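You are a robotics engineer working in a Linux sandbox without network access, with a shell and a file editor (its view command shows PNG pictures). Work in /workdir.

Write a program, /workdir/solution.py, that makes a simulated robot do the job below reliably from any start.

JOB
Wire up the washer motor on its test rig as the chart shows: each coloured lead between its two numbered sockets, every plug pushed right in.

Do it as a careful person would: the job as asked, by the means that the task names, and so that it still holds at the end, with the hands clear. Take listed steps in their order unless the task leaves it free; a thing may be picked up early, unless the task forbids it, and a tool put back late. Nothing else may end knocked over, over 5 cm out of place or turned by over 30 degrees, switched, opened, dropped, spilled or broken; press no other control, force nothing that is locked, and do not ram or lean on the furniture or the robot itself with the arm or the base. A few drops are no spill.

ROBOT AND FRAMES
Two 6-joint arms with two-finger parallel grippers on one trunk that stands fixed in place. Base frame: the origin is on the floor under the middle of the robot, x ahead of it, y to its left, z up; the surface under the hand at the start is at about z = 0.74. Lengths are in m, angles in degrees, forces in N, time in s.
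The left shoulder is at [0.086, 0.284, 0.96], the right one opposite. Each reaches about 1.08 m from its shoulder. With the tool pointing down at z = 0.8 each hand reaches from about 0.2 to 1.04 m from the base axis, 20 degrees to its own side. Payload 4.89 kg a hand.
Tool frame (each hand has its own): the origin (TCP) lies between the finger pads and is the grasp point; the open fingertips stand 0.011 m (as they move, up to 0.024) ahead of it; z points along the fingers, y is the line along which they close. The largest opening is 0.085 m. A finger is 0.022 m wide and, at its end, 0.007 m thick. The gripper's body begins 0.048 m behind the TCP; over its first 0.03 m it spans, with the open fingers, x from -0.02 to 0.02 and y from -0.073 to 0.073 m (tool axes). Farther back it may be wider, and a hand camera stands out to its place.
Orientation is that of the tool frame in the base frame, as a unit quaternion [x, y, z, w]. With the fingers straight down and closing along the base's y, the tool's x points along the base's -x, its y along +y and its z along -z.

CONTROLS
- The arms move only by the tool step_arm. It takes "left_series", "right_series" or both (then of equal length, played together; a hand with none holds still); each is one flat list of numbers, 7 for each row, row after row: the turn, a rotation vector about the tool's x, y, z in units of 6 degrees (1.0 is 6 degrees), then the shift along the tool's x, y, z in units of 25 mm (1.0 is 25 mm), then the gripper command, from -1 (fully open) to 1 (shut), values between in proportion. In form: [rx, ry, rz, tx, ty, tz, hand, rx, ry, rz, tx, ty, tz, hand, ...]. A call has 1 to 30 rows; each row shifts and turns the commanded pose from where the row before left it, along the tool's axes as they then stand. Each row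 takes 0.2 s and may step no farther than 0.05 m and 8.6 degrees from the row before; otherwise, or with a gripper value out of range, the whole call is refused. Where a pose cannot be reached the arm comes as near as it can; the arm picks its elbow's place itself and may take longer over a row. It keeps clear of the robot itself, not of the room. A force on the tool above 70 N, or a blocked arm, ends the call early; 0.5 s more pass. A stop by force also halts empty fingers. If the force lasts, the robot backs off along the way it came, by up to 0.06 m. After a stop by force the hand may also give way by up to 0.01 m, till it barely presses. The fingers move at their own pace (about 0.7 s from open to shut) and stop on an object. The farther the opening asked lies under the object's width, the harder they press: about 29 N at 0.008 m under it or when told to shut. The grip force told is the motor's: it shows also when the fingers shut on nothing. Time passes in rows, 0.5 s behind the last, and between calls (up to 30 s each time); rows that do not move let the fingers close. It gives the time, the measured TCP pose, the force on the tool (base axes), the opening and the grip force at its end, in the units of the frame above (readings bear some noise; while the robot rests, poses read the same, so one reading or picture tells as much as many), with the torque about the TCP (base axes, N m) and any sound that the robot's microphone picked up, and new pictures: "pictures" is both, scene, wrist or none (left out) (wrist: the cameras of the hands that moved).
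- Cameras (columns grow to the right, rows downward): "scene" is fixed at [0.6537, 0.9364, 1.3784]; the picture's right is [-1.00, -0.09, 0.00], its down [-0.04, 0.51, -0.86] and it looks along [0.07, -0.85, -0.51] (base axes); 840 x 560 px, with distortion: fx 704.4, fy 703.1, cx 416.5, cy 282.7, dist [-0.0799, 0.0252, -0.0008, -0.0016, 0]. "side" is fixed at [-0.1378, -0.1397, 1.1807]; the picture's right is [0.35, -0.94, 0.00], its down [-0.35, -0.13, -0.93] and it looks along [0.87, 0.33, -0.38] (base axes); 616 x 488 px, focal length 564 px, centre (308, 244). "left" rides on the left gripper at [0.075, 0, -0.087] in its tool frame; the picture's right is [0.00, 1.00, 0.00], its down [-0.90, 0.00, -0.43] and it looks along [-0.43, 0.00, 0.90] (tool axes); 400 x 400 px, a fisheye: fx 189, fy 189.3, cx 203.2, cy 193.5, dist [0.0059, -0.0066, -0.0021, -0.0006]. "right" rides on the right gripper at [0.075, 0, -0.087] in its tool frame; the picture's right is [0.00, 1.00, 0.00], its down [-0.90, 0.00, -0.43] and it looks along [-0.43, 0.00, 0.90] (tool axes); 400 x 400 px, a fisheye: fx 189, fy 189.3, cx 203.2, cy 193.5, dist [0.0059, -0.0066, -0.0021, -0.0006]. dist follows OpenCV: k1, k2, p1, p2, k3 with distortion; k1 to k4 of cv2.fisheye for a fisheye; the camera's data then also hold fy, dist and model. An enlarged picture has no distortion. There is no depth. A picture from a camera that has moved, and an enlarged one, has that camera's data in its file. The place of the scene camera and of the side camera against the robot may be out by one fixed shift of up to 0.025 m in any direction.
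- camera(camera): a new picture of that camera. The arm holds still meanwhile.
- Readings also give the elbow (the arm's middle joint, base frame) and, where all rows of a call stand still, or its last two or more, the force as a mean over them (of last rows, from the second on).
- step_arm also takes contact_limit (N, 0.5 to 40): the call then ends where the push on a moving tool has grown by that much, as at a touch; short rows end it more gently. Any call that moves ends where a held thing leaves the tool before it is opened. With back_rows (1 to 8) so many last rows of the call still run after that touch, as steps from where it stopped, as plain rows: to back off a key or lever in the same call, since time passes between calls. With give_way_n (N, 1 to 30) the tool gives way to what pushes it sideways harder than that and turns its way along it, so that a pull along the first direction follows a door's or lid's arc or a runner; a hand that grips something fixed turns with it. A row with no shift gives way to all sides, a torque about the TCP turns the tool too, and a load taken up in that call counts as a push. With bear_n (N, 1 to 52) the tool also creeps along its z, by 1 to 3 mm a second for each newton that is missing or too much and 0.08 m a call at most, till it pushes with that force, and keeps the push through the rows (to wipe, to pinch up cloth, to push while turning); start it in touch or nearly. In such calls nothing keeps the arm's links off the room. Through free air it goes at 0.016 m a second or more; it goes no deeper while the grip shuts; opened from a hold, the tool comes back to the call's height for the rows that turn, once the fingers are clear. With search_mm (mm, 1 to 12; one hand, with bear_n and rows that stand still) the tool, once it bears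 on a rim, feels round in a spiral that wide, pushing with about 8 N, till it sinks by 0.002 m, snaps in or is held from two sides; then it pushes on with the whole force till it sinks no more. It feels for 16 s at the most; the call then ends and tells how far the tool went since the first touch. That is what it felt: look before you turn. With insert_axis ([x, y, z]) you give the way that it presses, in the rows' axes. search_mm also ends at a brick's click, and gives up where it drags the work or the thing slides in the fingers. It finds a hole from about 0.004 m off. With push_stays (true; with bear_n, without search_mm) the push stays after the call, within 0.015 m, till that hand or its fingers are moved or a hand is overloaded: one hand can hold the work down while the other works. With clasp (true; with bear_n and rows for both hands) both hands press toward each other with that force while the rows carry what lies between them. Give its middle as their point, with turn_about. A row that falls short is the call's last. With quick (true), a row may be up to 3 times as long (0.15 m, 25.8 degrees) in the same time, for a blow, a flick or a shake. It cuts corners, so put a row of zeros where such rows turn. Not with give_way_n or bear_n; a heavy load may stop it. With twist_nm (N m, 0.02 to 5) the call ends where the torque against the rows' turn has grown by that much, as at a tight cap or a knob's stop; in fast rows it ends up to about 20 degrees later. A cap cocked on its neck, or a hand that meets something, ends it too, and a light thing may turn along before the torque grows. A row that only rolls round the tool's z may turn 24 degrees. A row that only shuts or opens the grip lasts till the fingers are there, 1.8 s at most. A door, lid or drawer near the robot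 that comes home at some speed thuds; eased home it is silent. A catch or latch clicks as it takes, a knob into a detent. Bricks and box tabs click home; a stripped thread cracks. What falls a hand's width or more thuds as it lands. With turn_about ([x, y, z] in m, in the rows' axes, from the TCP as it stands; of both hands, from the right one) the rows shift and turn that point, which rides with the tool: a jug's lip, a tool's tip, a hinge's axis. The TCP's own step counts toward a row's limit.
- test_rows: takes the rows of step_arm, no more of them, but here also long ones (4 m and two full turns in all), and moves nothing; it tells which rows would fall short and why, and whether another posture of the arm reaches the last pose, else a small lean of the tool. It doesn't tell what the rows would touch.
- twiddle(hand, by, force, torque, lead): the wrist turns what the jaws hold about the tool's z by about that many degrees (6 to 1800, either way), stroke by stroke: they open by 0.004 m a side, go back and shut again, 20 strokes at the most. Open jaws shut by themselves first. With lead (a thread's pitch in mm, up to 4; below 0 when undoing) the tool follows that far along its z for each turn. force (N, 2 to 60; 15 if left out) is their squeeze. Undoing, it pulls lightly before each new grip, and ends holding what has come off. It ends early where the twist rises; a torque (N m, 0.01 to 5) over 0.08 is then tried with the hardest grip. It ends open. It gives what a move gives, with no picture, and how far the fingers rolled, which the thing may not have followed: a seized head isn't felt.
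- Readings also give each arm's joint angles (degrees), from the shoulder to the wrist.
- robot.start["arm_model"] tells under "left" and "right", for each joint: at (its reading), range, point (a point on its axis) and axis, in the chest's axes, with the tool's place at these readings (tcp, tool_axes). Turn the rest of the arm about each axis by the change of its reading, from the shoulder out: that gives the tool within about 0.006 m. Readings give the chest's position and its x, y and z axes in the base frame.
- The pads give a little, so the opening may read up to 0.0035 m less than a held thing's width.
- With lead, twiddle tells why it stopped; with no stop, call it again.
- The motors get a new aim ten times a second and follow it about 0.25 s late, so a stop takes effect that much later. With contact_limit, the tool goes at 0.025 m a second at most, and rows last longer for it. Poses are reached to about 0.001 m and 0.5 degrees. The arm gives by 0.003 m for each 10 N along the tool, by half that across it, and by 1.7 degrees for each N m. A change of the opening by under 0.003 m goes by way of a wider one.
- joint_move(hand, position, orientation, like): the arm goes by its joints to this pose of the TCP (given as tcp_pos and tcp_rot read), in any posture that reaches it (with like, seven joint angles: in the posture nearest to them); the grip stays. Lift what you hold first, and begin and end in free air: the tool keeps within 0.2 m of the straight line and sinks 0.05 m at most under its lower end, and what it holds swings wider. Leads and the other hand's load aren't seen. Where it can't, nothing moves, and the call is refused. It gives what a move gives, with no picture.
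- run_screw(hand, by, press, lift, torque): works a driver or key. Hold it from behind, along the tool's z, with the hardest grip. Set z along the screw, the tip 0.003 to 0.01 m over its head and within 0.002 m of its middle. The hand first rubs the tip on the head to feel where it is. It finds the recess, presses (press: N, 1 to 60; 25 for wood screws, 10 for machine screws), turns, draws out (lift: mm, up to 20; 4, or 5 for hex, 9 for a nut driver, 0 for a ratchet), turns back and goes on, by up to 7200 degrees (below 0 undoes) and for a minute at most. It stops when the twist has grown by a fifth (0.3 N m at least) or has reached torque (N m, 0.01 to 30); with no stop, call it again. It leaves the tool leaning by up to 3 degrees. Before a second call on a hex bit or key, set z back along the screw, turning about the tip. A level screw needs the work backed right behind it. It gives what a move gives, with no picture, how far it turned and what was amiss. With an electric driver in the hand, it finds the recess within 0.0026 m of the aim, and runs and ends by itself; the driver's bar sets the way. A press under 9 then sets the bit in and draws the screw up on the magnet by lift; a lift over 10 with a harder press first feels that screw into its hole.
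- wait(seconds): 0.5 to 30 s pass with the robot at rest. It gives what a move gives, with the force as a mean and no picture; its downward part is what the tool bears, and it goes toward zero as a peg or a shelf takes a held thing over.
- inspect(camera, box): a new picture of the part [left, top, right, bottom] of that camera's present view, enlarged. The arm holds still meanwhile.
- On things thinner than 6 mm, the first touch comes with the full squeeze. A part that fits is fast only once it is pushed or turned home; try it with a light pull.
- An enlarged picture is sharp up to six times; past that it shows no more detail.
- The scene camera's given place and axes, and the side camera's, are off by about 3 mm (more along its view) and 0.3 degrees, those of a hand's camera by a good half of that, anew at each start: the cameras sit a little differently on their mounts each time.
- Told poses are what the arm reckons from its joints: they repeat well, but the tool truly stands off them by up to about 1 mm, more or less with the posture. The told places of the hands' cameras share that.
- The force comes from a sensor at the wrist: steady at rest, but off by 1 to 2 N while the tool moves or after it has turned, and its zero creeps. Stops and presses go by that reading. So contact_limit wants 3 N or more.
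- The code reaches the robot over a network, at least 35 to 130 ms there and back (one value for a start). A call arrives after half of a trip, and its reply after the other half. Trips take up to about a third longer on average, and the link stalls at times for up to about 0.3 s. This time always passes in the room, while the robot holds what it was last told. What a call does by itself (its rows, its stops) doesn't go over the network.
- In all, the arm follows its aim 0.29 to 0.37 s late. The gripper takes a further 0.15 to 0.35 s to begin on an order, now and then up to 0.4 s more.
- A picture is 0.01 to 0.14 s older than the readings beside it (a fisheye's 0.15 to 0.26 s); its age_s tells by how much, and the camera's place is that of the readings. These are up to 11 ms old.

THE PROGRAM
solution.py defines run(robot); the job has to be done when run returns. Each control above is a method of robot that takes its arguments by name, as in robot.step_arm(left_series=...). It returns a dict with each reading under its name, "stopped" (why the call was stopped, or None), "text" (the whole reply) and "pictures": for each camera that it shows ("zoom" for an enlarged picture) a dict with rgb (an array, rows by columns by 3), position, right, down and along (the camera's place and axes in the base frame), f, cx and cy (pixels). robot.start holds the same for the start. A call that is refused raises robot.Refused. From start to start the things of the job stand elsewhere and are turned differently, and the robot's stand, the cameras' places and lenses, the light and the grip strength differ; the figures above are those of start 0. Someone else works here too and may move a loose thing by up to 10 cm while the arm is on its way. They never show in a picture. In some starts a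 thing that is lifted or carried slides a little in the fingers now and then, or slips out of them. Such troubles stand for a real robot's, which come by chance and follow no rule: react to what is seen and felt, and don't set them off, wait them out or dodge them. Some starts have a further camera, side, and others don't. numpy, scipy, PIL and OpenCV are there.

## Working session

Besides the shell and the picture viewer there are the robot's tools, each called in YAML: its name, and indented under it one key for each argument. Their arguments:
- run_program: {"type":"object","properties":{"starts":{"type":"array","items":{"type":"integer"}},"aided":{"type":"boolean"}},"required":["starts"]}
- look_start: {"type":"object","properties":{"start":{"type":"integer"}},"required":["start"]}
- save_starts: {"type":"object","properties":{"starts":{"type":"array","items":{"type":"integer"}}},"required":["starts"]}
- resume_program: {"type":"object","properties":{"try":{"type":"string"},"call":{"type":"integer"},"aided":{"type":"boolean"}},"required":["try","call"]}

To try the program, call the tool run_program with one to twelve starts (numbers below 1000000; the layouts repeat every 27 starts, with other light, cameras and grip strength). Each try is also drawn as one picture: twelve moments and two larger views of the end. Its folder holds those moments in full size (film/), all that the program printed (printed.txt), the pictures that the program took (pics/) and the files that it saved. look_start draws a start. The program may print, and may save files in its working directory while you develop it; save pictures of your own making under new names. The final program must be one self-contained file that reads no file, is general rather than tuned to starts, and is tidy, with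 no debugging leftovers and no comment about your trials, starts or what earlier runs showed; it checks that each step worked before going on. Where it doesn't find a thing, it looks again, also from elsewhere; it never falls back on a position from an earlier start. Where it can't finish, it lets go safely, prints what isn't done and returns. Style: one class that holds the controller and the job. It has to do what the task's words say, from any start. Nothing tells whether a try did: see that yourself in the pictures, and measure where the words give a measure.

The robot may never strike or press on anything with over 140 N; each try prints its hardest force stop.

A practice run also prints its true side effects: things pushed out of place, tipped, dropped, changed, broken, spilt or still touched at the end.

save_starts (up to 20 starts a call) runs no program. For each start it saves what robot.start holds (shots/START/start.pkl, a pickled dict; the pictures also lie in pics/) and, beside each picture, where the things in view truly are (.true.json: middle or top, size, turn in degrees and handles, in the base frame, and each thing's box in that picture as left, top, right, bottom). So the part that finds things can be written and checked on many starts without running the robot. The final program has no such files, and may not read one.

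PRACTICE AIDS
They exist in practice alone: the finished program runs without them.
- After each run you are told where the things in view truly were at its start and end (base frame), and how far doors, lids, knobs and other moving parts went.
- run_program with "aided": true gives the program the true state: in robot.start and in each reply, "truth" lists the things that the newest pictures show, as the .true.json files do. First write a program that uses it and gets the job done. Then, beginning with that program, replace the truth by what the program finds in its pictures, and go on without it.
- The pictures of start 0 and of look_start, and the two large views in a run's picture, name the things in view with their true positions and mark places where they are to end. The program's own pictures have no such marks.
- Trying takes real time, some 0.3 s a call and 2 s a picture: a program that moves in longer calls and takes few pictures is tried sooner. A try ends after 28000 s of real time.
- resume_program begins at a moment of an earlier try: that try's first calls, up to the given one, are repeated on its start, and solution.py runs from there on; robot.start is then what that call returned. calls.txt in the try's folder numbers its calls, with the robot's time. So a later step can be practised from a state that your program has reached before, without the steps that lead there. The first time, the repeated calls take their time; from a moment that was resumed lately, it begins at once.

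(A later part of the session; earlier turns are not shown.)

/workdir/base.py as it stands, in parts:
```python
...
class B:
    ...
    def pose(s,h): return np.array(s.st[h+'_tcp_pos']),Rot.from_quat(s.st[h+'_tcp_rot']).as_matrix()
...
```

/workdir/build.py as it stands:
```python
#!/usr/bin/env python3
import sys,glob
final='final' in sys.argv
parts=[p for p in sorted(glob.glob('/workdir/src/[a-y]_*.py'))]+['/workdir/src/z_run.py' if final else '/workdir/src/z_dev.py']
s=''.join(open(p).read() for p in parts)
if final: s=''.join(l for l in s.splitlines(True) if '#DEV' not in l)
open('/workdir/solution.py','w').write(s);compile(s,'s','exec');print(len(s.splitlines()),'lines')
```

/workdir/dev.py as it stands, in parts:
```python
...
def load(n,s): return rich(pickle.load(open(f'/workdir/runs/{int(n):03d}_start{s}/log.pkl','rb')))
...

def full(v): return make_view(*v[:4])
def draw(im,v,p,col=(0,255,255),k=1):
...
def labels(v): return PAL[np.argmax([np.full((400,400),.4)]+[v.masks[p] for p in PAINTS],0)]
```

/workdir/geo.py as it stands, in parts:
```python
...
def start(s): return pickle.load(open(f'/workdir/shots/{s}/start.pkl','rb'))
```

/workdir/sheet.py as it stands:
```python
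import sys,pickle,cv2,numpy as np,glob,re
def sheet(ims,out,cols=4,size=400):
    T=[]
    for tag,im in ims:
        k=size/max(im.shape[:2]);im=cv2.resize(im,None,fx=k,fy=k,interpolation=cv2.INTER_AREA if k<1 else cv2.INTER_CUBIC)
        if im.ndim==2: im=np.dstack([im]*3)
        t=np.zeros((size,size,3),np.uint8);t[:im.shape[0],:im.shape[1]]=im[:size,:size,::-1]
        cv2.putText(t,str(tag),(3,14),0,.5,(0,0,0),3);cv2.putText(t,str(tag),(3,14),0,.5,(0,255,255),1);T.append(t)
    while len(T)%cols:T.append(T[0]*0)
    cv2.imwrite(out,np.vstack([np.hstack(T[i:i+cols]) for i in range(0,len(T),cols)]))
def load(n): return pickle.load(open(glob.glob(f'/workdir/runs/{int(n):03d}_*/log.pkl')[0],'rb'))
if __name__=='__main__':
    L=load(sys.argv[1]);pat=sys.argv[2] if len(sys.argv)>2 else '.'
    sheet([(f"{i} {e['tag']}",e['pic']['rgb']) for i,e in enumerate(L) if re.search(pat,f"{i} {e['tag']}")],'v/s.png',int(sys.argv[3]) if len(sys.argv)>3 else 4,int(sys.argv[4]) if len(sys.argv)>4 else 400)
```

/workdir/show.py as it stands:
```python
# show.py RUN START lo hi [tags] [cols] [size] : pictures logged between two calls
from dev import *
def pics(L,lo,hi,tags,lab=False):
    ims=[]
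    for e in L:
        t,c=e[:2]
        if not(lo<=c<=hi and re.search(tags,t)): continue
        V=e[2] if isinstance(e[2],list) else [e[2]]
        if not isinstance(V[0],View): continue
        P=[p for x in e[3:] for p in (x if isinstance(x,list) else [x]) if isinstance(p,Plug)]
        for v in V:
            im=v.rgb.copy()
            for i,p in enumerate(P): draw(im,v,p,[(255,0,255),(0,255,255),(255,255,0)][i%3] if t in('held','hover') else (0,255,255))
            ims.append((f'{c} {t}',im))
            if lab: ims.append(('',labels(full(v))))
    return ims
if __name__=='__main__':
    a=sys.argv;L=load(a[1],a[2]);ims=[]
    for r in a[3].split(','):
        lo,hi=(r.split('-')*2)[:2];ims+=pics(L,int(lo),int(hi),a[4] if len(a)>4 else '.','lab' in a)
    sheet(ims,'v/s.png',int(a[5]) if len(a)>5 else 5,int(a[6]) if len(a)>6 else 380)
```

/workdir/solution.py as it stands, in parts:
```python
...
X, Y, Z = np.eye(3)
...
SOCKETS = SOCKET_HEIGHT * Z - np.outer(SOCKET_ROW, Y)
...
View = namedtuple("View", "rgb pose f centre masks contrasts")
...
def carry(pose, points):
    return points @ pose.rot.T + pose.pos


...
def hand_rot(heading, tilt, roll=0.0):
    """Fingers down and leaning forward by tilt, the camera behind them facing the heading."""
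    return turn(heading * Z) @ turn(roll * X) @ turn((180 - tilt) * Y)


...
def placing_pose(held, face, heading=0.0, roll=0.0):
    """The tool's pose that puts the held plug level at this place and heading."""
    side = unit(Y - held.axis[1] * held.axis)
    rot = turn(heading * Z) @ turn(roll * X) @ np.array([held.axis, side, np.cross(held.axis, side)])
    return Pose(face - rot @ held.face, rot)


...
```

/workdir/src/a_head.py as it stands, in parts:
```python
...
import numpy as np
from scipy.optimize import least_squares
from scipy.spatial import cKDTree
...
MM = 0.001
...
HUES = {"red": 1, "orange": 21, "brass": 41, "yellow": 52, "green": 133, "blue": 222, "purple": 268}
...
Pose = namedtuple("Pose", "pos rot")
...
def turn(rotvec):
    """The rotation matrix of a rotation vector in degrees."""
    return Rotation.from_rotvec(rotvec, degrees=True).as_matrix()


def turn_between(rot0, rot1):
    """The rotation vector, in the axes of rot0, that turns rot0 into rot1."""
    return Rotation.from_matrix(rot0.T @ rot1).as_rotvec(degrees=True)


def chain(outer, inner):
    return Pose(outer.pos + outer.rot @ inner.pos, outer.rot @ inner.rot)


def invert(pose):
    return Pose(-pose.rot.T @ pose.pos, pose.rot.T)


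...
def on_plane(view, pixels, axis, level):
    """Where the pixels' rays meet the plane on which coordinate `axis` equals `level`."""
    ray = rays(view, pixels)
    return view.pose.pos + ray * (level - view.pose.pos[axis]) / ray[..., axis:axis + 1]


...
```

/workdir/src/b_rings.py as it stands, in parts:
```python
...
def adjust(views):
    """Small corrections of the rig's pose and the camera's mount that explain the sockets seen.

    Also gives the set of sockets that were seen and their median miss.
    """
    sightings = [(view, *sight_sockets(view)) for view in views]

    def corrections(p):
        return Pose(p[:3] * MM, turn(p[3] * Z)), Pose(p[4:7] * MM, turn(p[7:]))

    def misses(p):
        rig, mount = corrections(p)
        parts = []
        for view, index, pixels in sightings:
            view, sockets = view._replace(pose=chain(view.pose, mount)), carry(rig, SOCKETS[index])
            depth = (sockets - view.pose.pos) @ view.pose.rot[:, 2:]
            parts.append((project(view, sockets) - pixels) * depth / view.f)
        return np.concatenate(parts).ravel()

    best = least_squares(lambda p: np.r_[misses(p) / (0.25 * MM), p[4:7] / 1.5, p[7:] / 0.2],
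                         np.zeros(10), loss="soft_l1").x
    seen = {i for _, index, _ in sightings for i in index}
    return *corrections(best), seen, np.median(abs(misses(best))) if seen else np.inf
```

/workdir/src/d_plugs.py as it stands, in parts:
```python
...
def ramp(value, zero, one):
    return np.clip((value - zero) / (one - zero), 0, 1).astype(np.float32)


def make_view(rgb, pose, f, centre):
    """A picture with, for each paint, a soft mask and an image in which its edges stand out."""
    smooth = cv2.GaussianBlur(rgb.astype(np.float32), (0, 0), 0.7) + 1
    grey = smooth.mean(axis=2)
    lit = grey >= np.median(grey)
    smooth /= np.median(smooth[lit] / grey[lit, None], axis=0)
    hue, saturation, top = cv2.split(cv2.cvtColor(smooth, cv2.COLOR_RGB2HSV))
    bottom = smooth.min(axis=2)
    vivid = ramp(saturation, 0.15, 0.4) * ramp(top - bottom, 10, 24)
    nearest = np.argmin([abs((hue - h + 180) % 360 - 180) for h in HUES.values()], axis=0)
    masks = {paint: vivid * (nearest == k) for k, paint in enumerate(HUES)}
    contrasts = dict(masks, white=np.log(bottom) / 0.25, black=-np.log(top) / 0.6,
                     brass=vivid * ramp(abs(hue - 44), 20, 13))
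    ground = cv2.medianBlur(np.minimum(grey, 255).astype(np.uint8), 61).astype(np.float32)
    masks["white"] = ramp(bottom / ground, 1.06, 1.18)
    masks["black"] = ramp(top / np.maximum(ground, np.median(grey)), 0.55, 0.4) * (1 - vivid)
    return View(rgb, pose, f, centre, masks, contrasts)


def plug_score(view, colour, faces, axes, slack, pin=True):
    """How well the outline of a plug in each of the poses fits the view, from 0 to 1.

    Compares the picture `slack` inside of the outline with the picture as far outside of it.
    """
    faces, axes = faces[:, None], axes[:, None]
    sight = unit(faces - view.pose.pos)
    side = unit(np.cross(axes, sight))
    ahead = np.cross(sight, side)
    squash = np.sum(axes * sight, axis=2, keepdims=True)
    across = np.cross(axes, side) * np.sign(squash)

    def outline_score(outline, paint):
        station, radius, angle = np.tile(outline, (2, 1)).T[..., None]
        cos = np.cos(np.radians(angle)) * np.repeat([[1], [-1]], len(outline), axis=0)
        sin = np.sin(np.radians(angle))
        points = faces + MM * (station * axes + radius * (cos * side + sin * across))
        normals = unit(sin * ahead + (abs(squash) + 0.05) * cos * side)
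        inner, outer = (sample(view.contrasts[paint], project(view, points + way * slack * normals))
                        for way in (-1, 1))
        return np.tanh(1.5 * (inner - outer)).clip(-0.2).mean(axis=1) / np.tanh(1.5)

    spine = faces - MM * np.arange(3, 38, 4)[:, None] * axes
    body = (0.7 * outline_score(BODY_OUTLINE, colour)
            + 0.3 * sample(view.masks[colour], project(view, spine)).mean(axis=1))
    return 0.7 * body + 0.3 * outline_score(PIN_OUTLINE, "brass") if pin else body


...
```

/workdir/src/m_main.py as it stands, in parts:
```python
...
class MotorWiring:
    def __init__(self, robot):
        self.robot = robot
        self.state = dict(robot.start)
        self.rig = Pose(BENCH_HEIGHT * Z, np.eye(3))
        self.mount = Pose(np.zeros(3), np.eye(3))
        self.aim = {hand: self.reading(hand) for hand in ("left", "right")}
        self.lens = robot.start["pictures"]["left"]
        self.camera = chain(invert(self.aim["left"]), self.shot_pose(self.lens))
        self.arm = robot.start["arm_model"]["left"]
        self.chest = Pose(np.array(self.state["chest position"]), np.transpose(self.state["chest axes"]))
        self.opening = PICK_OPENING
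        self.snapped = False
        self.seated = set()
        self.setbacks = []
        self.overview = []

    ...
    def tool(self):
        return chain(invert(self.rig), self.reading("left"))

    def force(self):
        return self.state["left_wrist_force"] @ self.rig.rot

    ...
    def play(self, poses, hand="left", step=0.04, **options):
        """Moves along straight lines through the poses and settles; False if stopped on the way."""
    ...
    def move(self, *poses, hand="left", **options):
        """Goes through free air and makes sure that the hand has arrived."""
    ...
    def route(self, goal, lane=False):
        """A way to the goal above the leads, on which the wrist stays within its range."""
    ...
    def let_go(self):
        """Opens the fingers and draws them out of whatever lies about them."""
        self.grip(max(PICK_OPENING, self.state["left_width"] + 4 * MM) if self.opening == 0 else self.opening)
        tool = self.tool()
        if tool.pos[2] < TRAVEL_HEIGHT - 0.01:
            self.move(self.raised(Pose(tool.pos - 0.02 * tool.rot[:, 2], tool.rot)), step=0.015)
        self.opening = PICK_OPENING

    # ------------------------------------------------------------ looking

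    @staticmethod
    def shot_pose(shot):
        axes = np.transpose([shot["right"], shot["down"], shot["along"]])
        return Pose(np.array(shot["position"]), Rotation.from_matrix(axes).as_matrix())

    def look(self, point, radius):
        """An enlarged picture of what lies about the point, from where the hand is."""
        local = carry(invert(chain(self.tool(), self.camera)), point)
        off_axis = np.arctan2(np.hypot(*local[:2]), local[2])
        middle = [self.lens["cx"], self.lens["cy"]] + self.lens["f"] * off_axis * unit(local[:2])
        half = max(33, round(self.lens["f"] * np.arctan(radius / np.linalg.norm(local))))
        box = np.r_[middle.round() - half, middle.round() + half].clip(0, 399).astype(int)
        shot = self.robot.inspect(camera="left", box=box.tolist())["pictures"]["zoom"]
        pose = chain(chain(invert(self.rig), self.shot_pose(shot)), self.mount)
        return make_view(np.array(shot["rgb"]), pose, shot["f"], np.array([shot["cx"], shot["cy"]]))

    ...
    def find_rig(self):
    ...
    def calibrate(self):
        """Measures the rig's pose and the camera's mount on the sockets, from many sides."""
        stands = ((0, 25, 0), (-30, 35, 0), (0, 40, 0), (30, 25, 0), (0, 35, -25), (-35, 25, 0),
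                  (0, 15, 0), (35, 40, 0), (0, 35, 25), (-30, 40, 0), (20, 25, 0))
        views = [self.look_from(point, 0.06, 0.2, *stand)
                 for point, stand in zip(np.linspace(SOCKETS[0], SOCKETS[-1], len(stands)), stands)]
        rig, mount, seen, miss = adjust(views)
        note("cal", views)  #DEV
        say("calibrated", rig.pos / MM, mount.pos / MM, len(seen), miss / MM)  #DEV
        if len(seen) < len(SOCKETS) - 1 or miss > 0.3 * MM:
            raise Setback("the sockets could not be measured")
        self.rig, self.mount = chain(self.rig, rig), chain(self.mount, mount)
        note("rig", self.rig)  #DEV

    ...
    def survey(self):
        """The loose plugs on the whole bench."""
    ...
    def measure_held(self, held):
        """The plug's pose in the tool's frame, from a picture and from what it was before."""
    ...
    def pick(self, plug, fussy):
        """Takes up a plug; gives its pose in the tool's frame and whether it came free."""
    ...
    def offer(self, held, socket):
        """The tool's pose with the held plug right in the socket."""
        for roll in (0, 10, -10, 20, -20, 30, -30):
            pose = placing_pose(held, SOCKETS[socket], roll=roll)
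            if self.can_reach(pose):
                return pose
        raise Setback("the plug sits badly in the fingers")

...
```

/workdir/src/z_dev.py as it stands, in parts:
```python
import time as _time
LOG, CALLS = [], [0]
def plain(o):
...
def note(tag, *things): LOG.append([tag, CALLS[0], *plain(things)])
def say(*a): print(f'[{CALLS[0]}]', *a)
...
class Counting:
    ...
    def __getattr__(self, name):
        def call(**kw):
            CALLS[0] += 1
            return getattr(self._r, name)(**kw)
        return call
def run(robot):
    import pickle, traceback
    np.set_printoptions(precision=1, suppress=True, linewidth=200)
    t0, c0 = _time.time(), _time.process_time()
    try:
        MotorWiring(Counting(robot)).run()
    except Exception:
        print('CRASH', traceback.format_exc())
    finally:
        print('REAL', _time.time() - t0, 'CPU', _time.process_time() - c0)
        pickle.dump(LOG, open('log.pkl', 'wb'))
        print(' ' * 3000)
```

```bash
cd /workdir && cat > t3.py <<'E'
from dev import *
np.set_printoptions(precision=2)
for s in (17,25,3):
    L=load(7,s)
    C=[o for t,o in L if t=='cal'];T=[o for t,o in L if t=='tool']
    m0=chain(invert(T[0]),C[0].pose)
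    def res(p):
        m=chain(m0,Pose(p[:3]*MM,turn(p[3:6])));r=[]
        for v,t in zip(C,T):
            c=chain(t,m);r+=[(c.pos+p[6:9]*MM-v.pose.pos)/MM,turn_between(turn(p[9:])@c.rot,v.pose.rot)*2]
        return np.concatenate(r)
    o=least_squares(res,np.zeros(12));p=o.x
    m=chain(m0,Pose(p[:3]*MM,turn(p[3:6])))
    print(s,'e',p[6:9],'Re',p[9:],'m',m.pos/MM,'rms',o.fun.reshape(-1,6).std(0))
    for name,V in (('told',C),('corrected',[v._replace(pose=Pose(v.pose.pos-p[6:9]*MM,turn(-p[9:])@v.pose.rot)) for v in C]),('tool*m',[v._replace(pose=chain(t,m)) for v,t in zip(C,T)])):
        rig,mount,seen,miss=adjust(V);print('  ',name,'rig',rig.pos/MM,'mount',mount.pos/MM,turn_between(np.eye(3),mount.rot),'miss %.3f'%(miss/MM))
E
python3 t3.py
```

```text
17 e [ 1.5  -0.34  0.02] Re [ 0.01  0.03 -0.05] m [ 75.18  -0.04 -87.03] rms [0.13 0.13 0.15 0.07 0.06 0.09]
   told rig [-3.86  3.99  0.23] mount [ 1.45 -1.56 -2.58] [-0.14  0.09 -0.08] miss 0.070
   corrected rig [-5.27  4.35  0.29] mount [ 1.46 -1.52 -2.58] [-0.13  0.06 -0.03] miss 0.070
   tool*m rig [-5.19  4.53  0.35] mount [ 1.67 -1.19 -2.67] [-0.04  0.05 -0.04] miss 0.102
25 e [-0.7   0.99  0.25] Re [ 0.01  0.06 -0.15] m [ 75.44   0.03 -86.9 ] rms [0.08 0.16 0.12 0.07 0.1  0.12]
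   told rig [-3.25  2.56  0.32] mount [ 0.4  -0.63 -4.63] [-0.    0.19 -0.17] miss 0.059
   corrected rig [-2.37  1.67  0.2 ] mount [ 0.42 -0.61 -4.62] [ 0.    0.1  -0.05] miss 0.048
   tool*m rig [-2.08  1.61  0.56] mount [ 0.4  -0.24 -4.64] [ 0.01  0.09 -0.02] miss 0.070
3 e [ 0.94  0.64 -0.33] Re [ 0.04 -0.04  0.1 ] m [ 75.16  -0.06 -87.59] rms [0.16 0.18 0.09 0.08 0.07 0.1 ]
   told rig [ 1.97  0.3  -1.26] mount [ 0.99 -0.41 -1.12] [-0.19 -0.31 -0.16] miss 0.076
   corrected rig [ 0.93 -0.56 -1.01] mount [ 0.75 -0.45 -1.13] [-0.2  -0.21 -0.2 ] miss 0.082
   tool*m rig [ 1.06 -0.55 -1.17] mount [ 0.5   0.25 -0.97] [ 0.02 -0.13 -0.2 ] miss 0.083
```

```bash
cd /workdir && python3 - <<'E'
p='src/m_main.py';s=open(p).read()
s=s.replace("        self.mount = Pose(np.zeros(3), np.eye(3))\n","")
s=s.replace('''        self.camera = chain(invert(self.aim["left"]), self.shot_pose(self.lens))
''','''        axes = Rotation.from_matrix([self.lens[way] for way in ("right", "down", "along")])
        self.camera = chain(invert(self.aim["left"]), Pose(self.lens["position"], axes.as_matrix().T))
''')
a=s.index("    @staticmethod\n    def shot_pose");b=s.index("    def look(self")
s=s[:a]+s[b:]
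s=s.replace('''        local = carry(invert(chain(self.tool(), self.camera)), point)
''','''        pose = chain(self.tool(), self.camera)
        local = carry(invert(pose), point)
''').replace('''        pose = chain(chain(invert(self.rig), self.shot_pose(shot)), self.mount)
''','')
s=s.replace("self.rig, self.mount = chain(self.rig, rig), chain(self.mount, mount)","self.rig, self.camera = chain(self.rig, rig), chain(self.camera, mount)")
open(p,'w').write(s)
p='src/b_rings.py';s=open(p).read()
s=s.replace("p[4:7] / 1.5, p[7:] / 0.2","p[4:7] / 3, p[7:] / 0.3");open(p,'w').write(s)
p='src/z_dev.py';s=open(p).read()
s=s.replace("            return getattr(self._r, name)(**kw)","            t = _time.time(); r = getattr(self._r, name)(**kw); SPENT[name] = SPENT.get(name, 0) + _time.time() - t\n            return r").replace("LOG, CALLS = [], [0]","LOG, CALLS, SPENT = [], [0], {}").replace("_time.process_time() - c0)","_time.process_time() - c0, SPENT, _time.strftime('%X'))")
open(p,'w').write(s)
E
./build.py; cat >> solution.py <<'E'

class MotorWiring(MotorWiring):
    def shot(self, tag, point, half=0.22):
        cam = self.robot.start["pictures"]["scene"]
        l = np.array([cam["right"], cam["down"], cam["along"]]) @ (carry(self.rig, point) - cam["position"])
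        m = np.array([cam["cx"], cam["cy"]]) + cam["f"] * l[:2] / l[2]; h = cam["f"] * half / l[2]
        H, W = cam["rgb"].shape[:2]
        r = self.robot.inspect(camera="scene", box=np.r_[m - h, m + h].clip(0, [W - 1, H - 1] * 2).astype(int).tolist())
        note("x " + tag, View(np.array(r["pictures"]["zoom"]["rgb"]), Pose(X, np.eye(3)), 1, X[:2], None, None))
        for t in r.get("truth", []):
            if t["name"] == self.col + " plug": say(tag, carry(invert(self.rig), np.array(t["centre"])) / MM, t["yaw"] + 135, t.get("tilt"))
    def run(self):
        self.move(Pose(np.array([0.36, -0.5, 0.32]), hand_rot(0, 0)), hand="right")
        self.find_rig(); self.calibrate()
        loose = self.survey(); self.col = "red"
        plug = min((p for p in loose if p.colour == "red"), key=lambda p: p.face[1])
        held, _ = self.pick(plug, False)
        y = plug.face[1]
        for h in (0.15, 0.2, 0.25, 0.3, 0.35):
            self.move(placing_pose(held, np.array([-0.13, y, h])), step=0.02); self.shot(f"up{h}", np.array([-.15, y, .15]))
        y = SOCKETS[8, 1]
        for h in (0.35, 0.28, 0.24, 0.2, 0.15, 0.1):
            self.move(placing_pose(held, np.array([-0.13, y, h])), step=0.02); self.shot(f"dn{h}", np.array([-.15, y, .15]))
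        home = self.offer(held, 8)
        self.move(*self.route(Pose(home.pos - 0.023 * X, home.rot))); self.shot("front", np.array([-.15, y, .15]))
        held = self.measure_held(held); home = self.offer(held, 8)
        self.move(Pose(home.pos - 0.017 * X + 2.5 * MM * Z + 1.5 * MM * Y, home.rot))
        self.play([], bear_n=16, search_mm=5, insert_axis=held.axis.tolist())
        say("search", (self.tool().pos - home.pos) / MM, self.force(), self.snapped, self.state["time"])
        self.measure_held(held)
        self.let_go(); self.shot("end", np.array([-.15, y, .15]))
E
```

```text
820 lines
```

run_program:
  starts: [17,10]
  aided: true

```text
start 17: the program ran to its end; ended at 116 s after 78 calls; force stops 0; side effects: none; picture: runs/009_start17/film.png
truly, at the start (base frame, m): green lead middle [0.677, 0.25, 0.743]; green plug middle [0.766, 0.233, 0.746], turned -114.0 degrees; green plug middle [0.748, 0.195, 0.746], turned -114.0 degrees; black lead middle [0.845, 0.449, 0.743]; black plug middle [0.92, 0.4, 0.746], turned -137.0 degrees; black plug middle [0.89, 0.371, 0.746], turned -137.0 degrees; white lead middle [0.668, 0.174, 0.743]; white plug middle [0.749, 0.136, 0.746], turned -128.0 degrees; white plug middle [0.723, 0.103, 0.746], turned -128.0 degrees; red lead middle [0.797, 0.283, 0.743]; red plug middle [0.881, 0.251, 0.746], turned -125.0 degrees; red plug middle [0.857, 0.216, 0.746], turned -125.0 degrees; blue lead middle [0.412, -0.183, 0.743]; blue plug middle [0.501, -0.199, 0.746], turned -114.0 degrees; blue plug middle [0.484, -0.238, 0.746], turned -114.0 degrees; orange lead middle [0.54, -0.026, 0.743]
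truly, at the end (base frame, m): green lead middle [0.677, 0.25, 0.743]; green plug middle [0.766, 0.233, 0.746], turned -114.0 degrees; green plug middle [0.748, 0.195, 0.746], turned -114.0 degrees; black lead middle [0.845, 0.449, 0.743]; black plug middle [0.92, 0.4, 0.746], turned -137.0 degrees; black plug middle [0.89, 0.371, 0.746], turned -137.0 degrees; white lead middle [0.669, 0.175, 0.743]; white plug middle [0.749, 0.136, 0.746], turned -128.0 degrees; white plug middle [0.723, 0.103, 0.746], turned -129.0 degrees; red lead middle [0.618, 0.069, 0.759]; red plug middle [0.63, 0.163, 0.747], turned -68.0 degrees; red plug middle [0.727, -0.003, 0.78], turned -135.0 degrees; blue lead middle [0.412, -0.183, 0.743]; blue plug middle [0.501, -0.199, 0.746], turned -114.0 degrees; blue plug middle [0.484, -0.238, 0.746], turned -114.0 degrees; orange lead middle [0.54, -0.026, 0.743]

start 10: the program ran to its end; ended at 129 s after 79 calls; force stops 0; side effects: none; picture: runs/009_start10/film.png
truly, at the start (base frame, m): green lead middle [0.726, 0.426, 0.743]; green plug middle [0.783, 0.356, 0.746], turned -154.0 degrees; green plug middle [0.745, 0.338, 0.746], turned -155.0 degrees; black lead middle [0.785, 0.509, 0.743]; black plug middle [0.875, 0.507, 0.746], turned -105.0 degrees; black plug middle [0.865, 0.466, 0.746], turned -105.0 degrees; white lead middle [0.734, 0.329, 0.743]; white plug middle [0.79, 0.258, 0.746], turned -156.0 degrees; white plug middle [0.751, 0.241, 0.746], turned -156.0 degrees; red lead middle [0.831, 0.439, 0.743]; red plug middle [0.918, 0.415, 0.746], turned -119.0 degrees; red plug middle [0.898, 0.378, 0.746], turned -119.0 degrees; blue lead middle [0.468, 0.001, 0.743]; blue plug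 middle [0.53, -0.043, 0.746], turned -117.0 degrees; blue plug middle [0.511, -0.08, 0.746], turned -117.0 degrees; orange lead middle [0.651, 0.274, 0.743]
truly, at the end (base frame, m): green lead middle [0.726, 0.426, 0.743]; green plug middle [0.783, 0.356, 0.746], turned -154.0 degrees; green plug middle [0.745, 0.338, 0.746], turned -155.0 degrees; black lead middle [0.785, 0.509, 0.743]; black plug middle [0.875, 0.507, 0.746], turned -105.0 degrees; black plug middle [0.865, 0.466, 0.746], turned -105.0 degrees; white lead middle [0.734, 0.329, 0.743]; white plug middle [0.79, 0.258, 0.746], turned -156.0 degrees; white plug middle [0.751, 0.241, 0.746], turned -156.0 degrees; red lead middle [0.655, 0.142, 0.753]; red plug middle [0.625, 0.251, 0.746], turned -10.0 degrees; red plug middle [0.765, 0.1, 0.78], turned -135.0 degrees; blue lead middle [0.468, 0.001, 0.743]; blue plug middle [0.53, -0.043, 0.746], turned -117.0 degrees; blue plug middle [0.511, -0.08, 0.746], turned -117.0 degrees; orange lead middle [0.651, 0.275, 0.743]
```

```bash
cd /workdir; grep -v 'off aim' runs/009_start17/printed.txt | cut -c1-330; grep -E 'search|text|REAL|held|CRASH' runs/009_start10/printed.txt | cut -c1-330; python3 show.py 9 17 0-999 '^x' 5 380
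```

```text
[26] calibrated [-2.5  4.   0.3] [ 3.  -1.4 -3. ] 16 0.07865105802360141
[41]   plug [-67.6 -49.6   5.2] head 10 pitch -0 score 1.00 cost 0.12 clutter 0.12 open 0.018000000000000002 in hand [-14.5   0.   25.7] tilt 15
[43]   hover [ 0.4  0.3 -0.2] 1.00
[44]    text: stopped in row 11 (left hand): the force on the tool changed by as much as was asked; the commanded pose now lies on the row's line, as far along as the tool got
[44]   down [-1.8 -0.7 -0.2] [1.6 0.1 1. ]
[45]   shut 0.0116 [ 1.3 -0.3  0.3]
[47]   held [ 0.2 -0.   0.6] [-0.  -0.   1.4] 0.91 [0.9 0.1 0.1] [-0.   0.   1.4] 0.89
[49] up0.15 [-98.2  -0.6   6.7] 99.0 80
[49] up0.15 [-139.9  -50.8  150.7] 0.0 89
[51] up0.2 [-116.6   -4.8   11.7] 124.0 66
[51] up0.2 [-139.9  -50.8  200.7] 0.0 89
[53] up0.25 [-142.7  -14.    20.7] 141.0 38
[53] up0.25 [-139.9  -50.8  250.7] 0.0 89
[55] up0.3 [-230.4  -55.    42.7] 164.0 3
[55] up0.3 [-140.6  -50.1  299.7] 0.0 89
[57] up0.35 [-197.2  -40.1   89.7] 160.0 5
[57] up0.35 [-140.6  -50.1  350.7] 0.0 89
[59] dn0.35 [-203.7 -320.9   89.7] 165.0 6
[59] dn0.35 [-140.  -296.8  350.7] 0.0 89
[61] dn0.28 [-201.5 -273.5   24.7] 157.0 12
[61] dn0.28 [-140.7 -297.6  280.7] 0.0 89
[63] dn0.24 [-205.8 -276.3   22.7] 151.0 28
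[63] dn0.24 [-139.3 -297.6  240.7] 0.0 89
[65] dn0.2 [-207.9 -279.9   21.7] 146.0 51
[65] dn0.2 [-139.3 -297.6  200.7] 0.0 89
[67] dn0.15 [-202.9 -253.7    6.7] 93.0 81
[67] dn0.15 [-140.7 -297.6  149.7] 0.0 89
[69] dn0.1 [-201.5 -253.7    6.7] 43.0 88
[69] dn0.1 [-140.7 -297.6  100.7] 0.0 89
[71] front [-200.1 -249.4    6.7] 67.0 83
[71] front [ -33.2 -297.6   39.7] 0.0 89
[72]   held [ 0.3  0.1 -0.2] [-0.   0.2 -0.1] 0.97 [ 1.1  0.2 -0.9] [-0.   0.2  0.2] 0.96
[74]    text: the left tool went since the first touch: [0.0079, -0.0099, -0.0014] | stopped in row 3 (left hand): it sank and bears again, or is held from two sides; the commanded pose is now the measured one
[74] search [-2.2  0.6  1.5] [-1.3 -0.1 -0.3] False 111.7
[75]   held [-0.  -0.3  0.5] [ 0.1 -1.   2.2] 0.64 [-1.2  0.6  1.5] [0.  0.9 0.7] 0.62
[78] end [-200.1 -249.4    6.7] 67.0 83
[78] end [ -14.1 -298.3   39.7] 0.0 90
REAL 112.84987449645996 CPU 7.004319433 {'step_arm': 71.88850474357605, 'inspect': 34.51014709472656} 02:25:15
                                                                                                                                                                                                                                                                                                                                          
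[47]   held [-0.3  0.2  0.2] [-0.1  0.3  1.2] 0.97 [-1.6  0.3  1.2] [-0.1  0.4  0.3] 0.98
[73]   held [-0.2  0.   0.3] [-0.  -0.3 -0.2] 0.98 [-1.6 -0.   1.4] [-0.  -0.3 -1.1] 0.99
[75]    text: the left tool went since the first touch: [0.0048, -0.0042, 0.0008] | stopped in row 3 (left hand): it sank and bears again, or is held from two sides; the commanded pose is now the measured one
[75] search [0.2 0.8 2.1] [-1.9 -0.1  0.3] True 124.3
[76]   held [-0.4 -0.1  1.5] [0.1 0.  2.8] 0.66 [-2.  -0.4  2.2] [-0.1 -0.9 -0.7] 0.65
REAL 118.66918516159058 CPU 7.014043366 {'step_arm': 76.45868468284607, 'inspect': 35.75763487815857} 02:25:21
```

View /workdir/v/s.png

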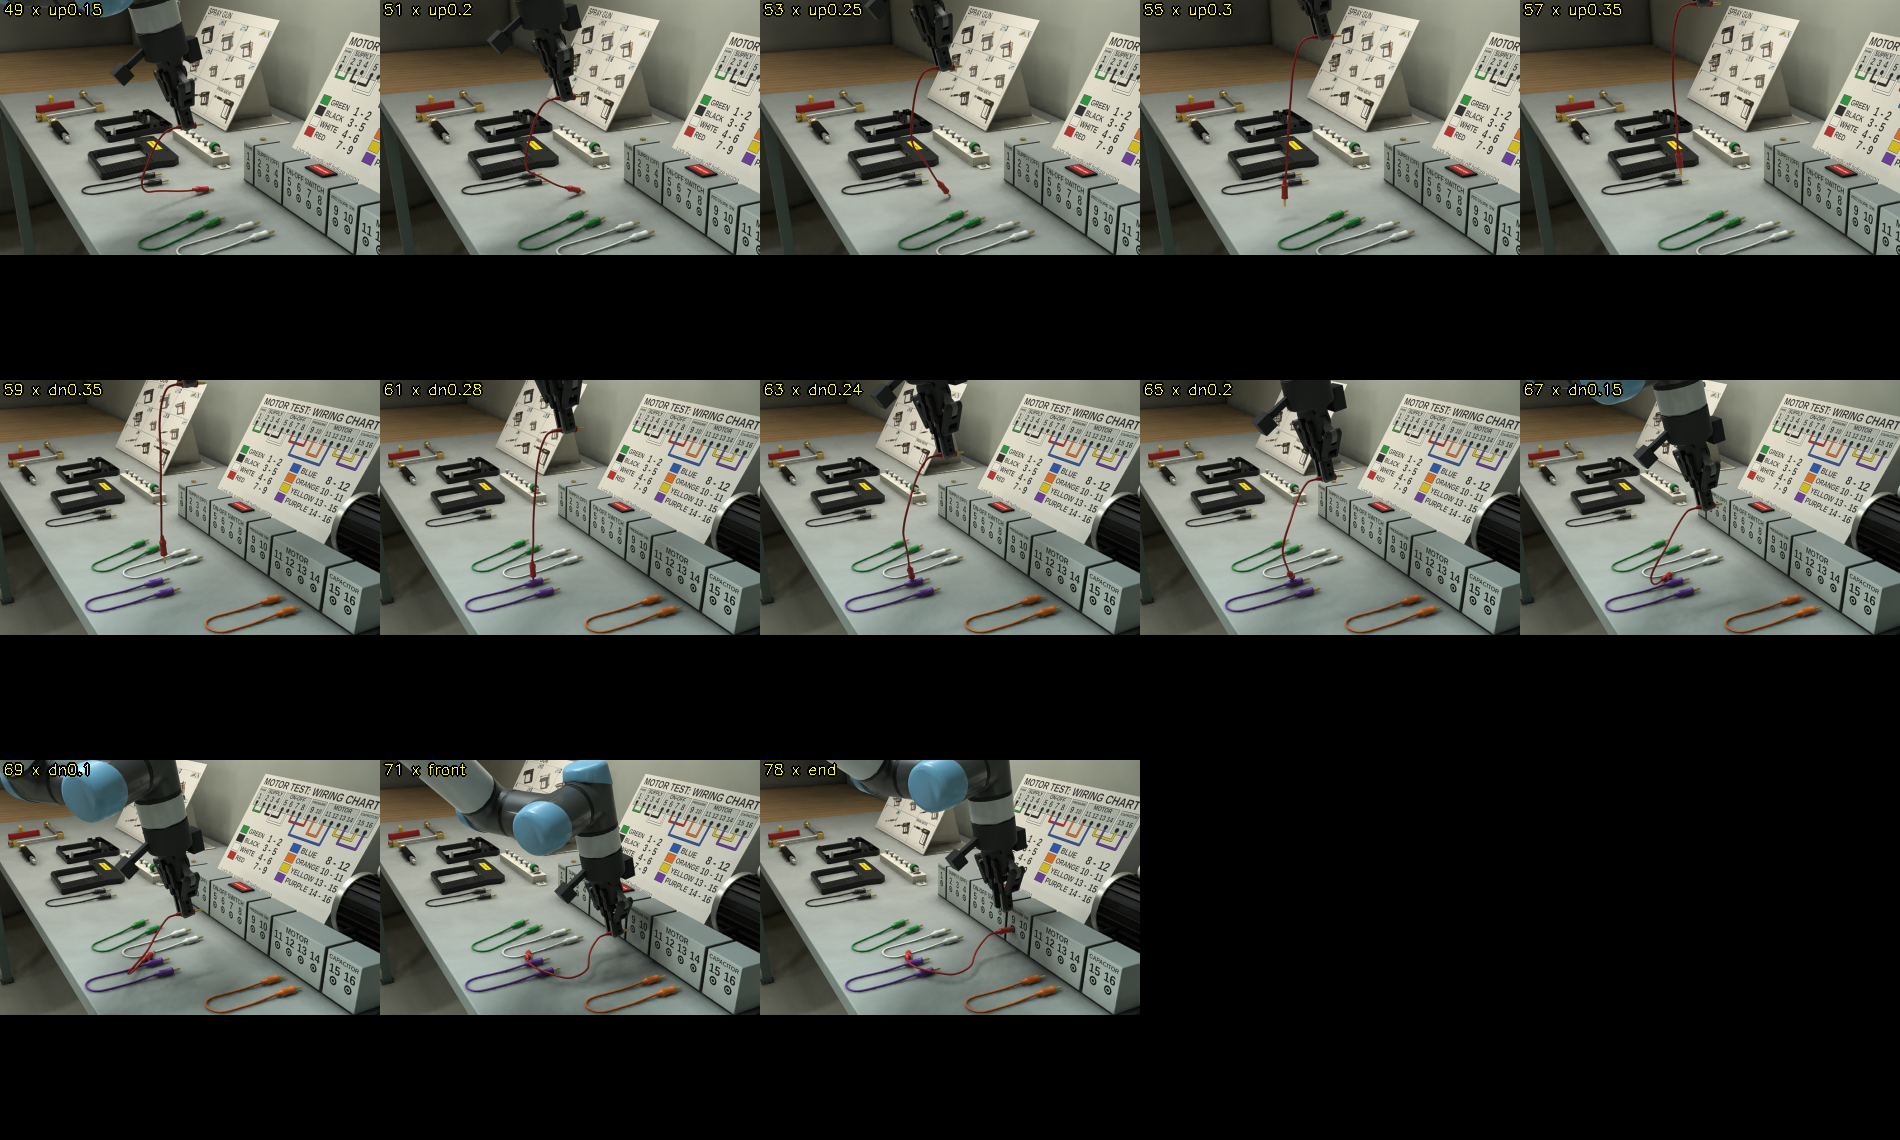

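```bash
cd /workdir
python3 - <<'E'
p='src/d_plugs.py';s=open(p).read()
a=s.index("def make_view");b=s.index("def plug_score")
s=s[:a]+'''def make_view(rgb, pose, f, centre, depth):
    """A picture with, for each paint, a soft mask and an image in which its edges stand out."""
    def morph(image, operation, width):
        size = 2 * round(width / 2 * f / depth - 0.5) + 1
        return cv2.morphologyEx(image, operation, cv2.getStructuringElement(cv2.MORPH_ELLIPSE, (size, size)))

    smooth = cv2.GaussianBlur(rgb.astype(np.float32), (0, 0), 0.7) + 1
    grey = smooth.mean(axis=2)
    lit = grey >= np.median(grey)
    smooth /= np.median(smooth[lit] / grey[lit, None], axis=0)
    hue, saturation, top = cv2.split(cv2.cvtColor(smooth, cv2.COLOR_RGB2HSV))
    bottom = smooth.min(axis=2)
    vivid = ramp(saturation, 0.15, 0.4) * ramp(top - bottom, 10, 24)
    nearest = np.argmin([abs((hue - h + 180) % 360 - 180) for h in HUES.values()], axis=0)
    masks = {paint: vivid * (nearest == k) for k, paint in enumerate(HUES)}
    contrasts = dict(masks, white=np.log(bottom) / 0.25, black=-np.log(top) / 0.6,
                     brass=vivid * ramp(abs(hue - 44), 20, 13))

    # Black and white are told from the grey bench by brightness, and from shadows by width.
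    coarse = cv2.resize(grey, (50, 50), interpolation=cv2.INTER_NEAREST)
    bench = cv2.resize(percentile_filter(coarse, 62, min(25, round(6 * MM * f / depth))), grey.shape[::-1])
    dark = ramp(top / np.maximum(bench, np.median(grey)), 0.58, 0.43) * (1 - vivid)
    masks["black"] = morph(morph(dark, cv2.MORPH_CLOSE, 2 * MM), cv2.MORPH_OPEN, 2.8 * MM)
    beside = morph(bottom + 255 * np.maximum(vivid, masks["black"]), cv2.MORPH_OPEN, 16 * MM)
    bright = ramp(bottom / bench, 1.04, 1.14) * ramp(bottom / beside, 1.1, 1.25)
    masks["white"] = morph(bright, cv2.MORPH_OPEN, 1.5 * MM)
    return View(rgb, pose, f, centre, masks, contrasts)


'''+s[b:]
open(p,'w').write(s)
p='src/a_head.py';s=open(p).read()
s=s.replace("from scipy.optimize","from scipy.ndimage import percentile_filter\nfrom scipy.optimize");open(p,'w').write(s)
s=open('dev.py').read()
s=s.replace("def full(v): return make_view(*v[:4])","def full(v,d=None): return make_view(*v[:4],d or float((on_plane(v,np.array([200.,200]),2,.005)-v.pose.pos)@v.pose.rot[:,2]))");open('dev.py','w').write(s)
E
./build.py; cat > t4.py <<'E'
from show import *
L=load(8,17);ims=[]
E={e[1]:e for e in L if e[0]=='examine'}
V=[E[105][2][1],E[409][2][1],E[489][2][2],E[553][2][1],E[234][2][0]]+[e for e in L if e[0]=='survey'][-1][2][1:]
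V+=[e for e in load(9,10) if e[0]=='survey'][0][2][2:]+[e for e in load(9,10) if e[0]=='examine'][0][2][:2]
t=time.time()
for v in V: ims+=[('',v.rgb),('',labels(full(v)))]
print((time.time()-t)/len(V));sheet(ims,'v/s.png',6,320)
E
python3 t4.py
```

```text
831 lines
0.1169617772102356
```

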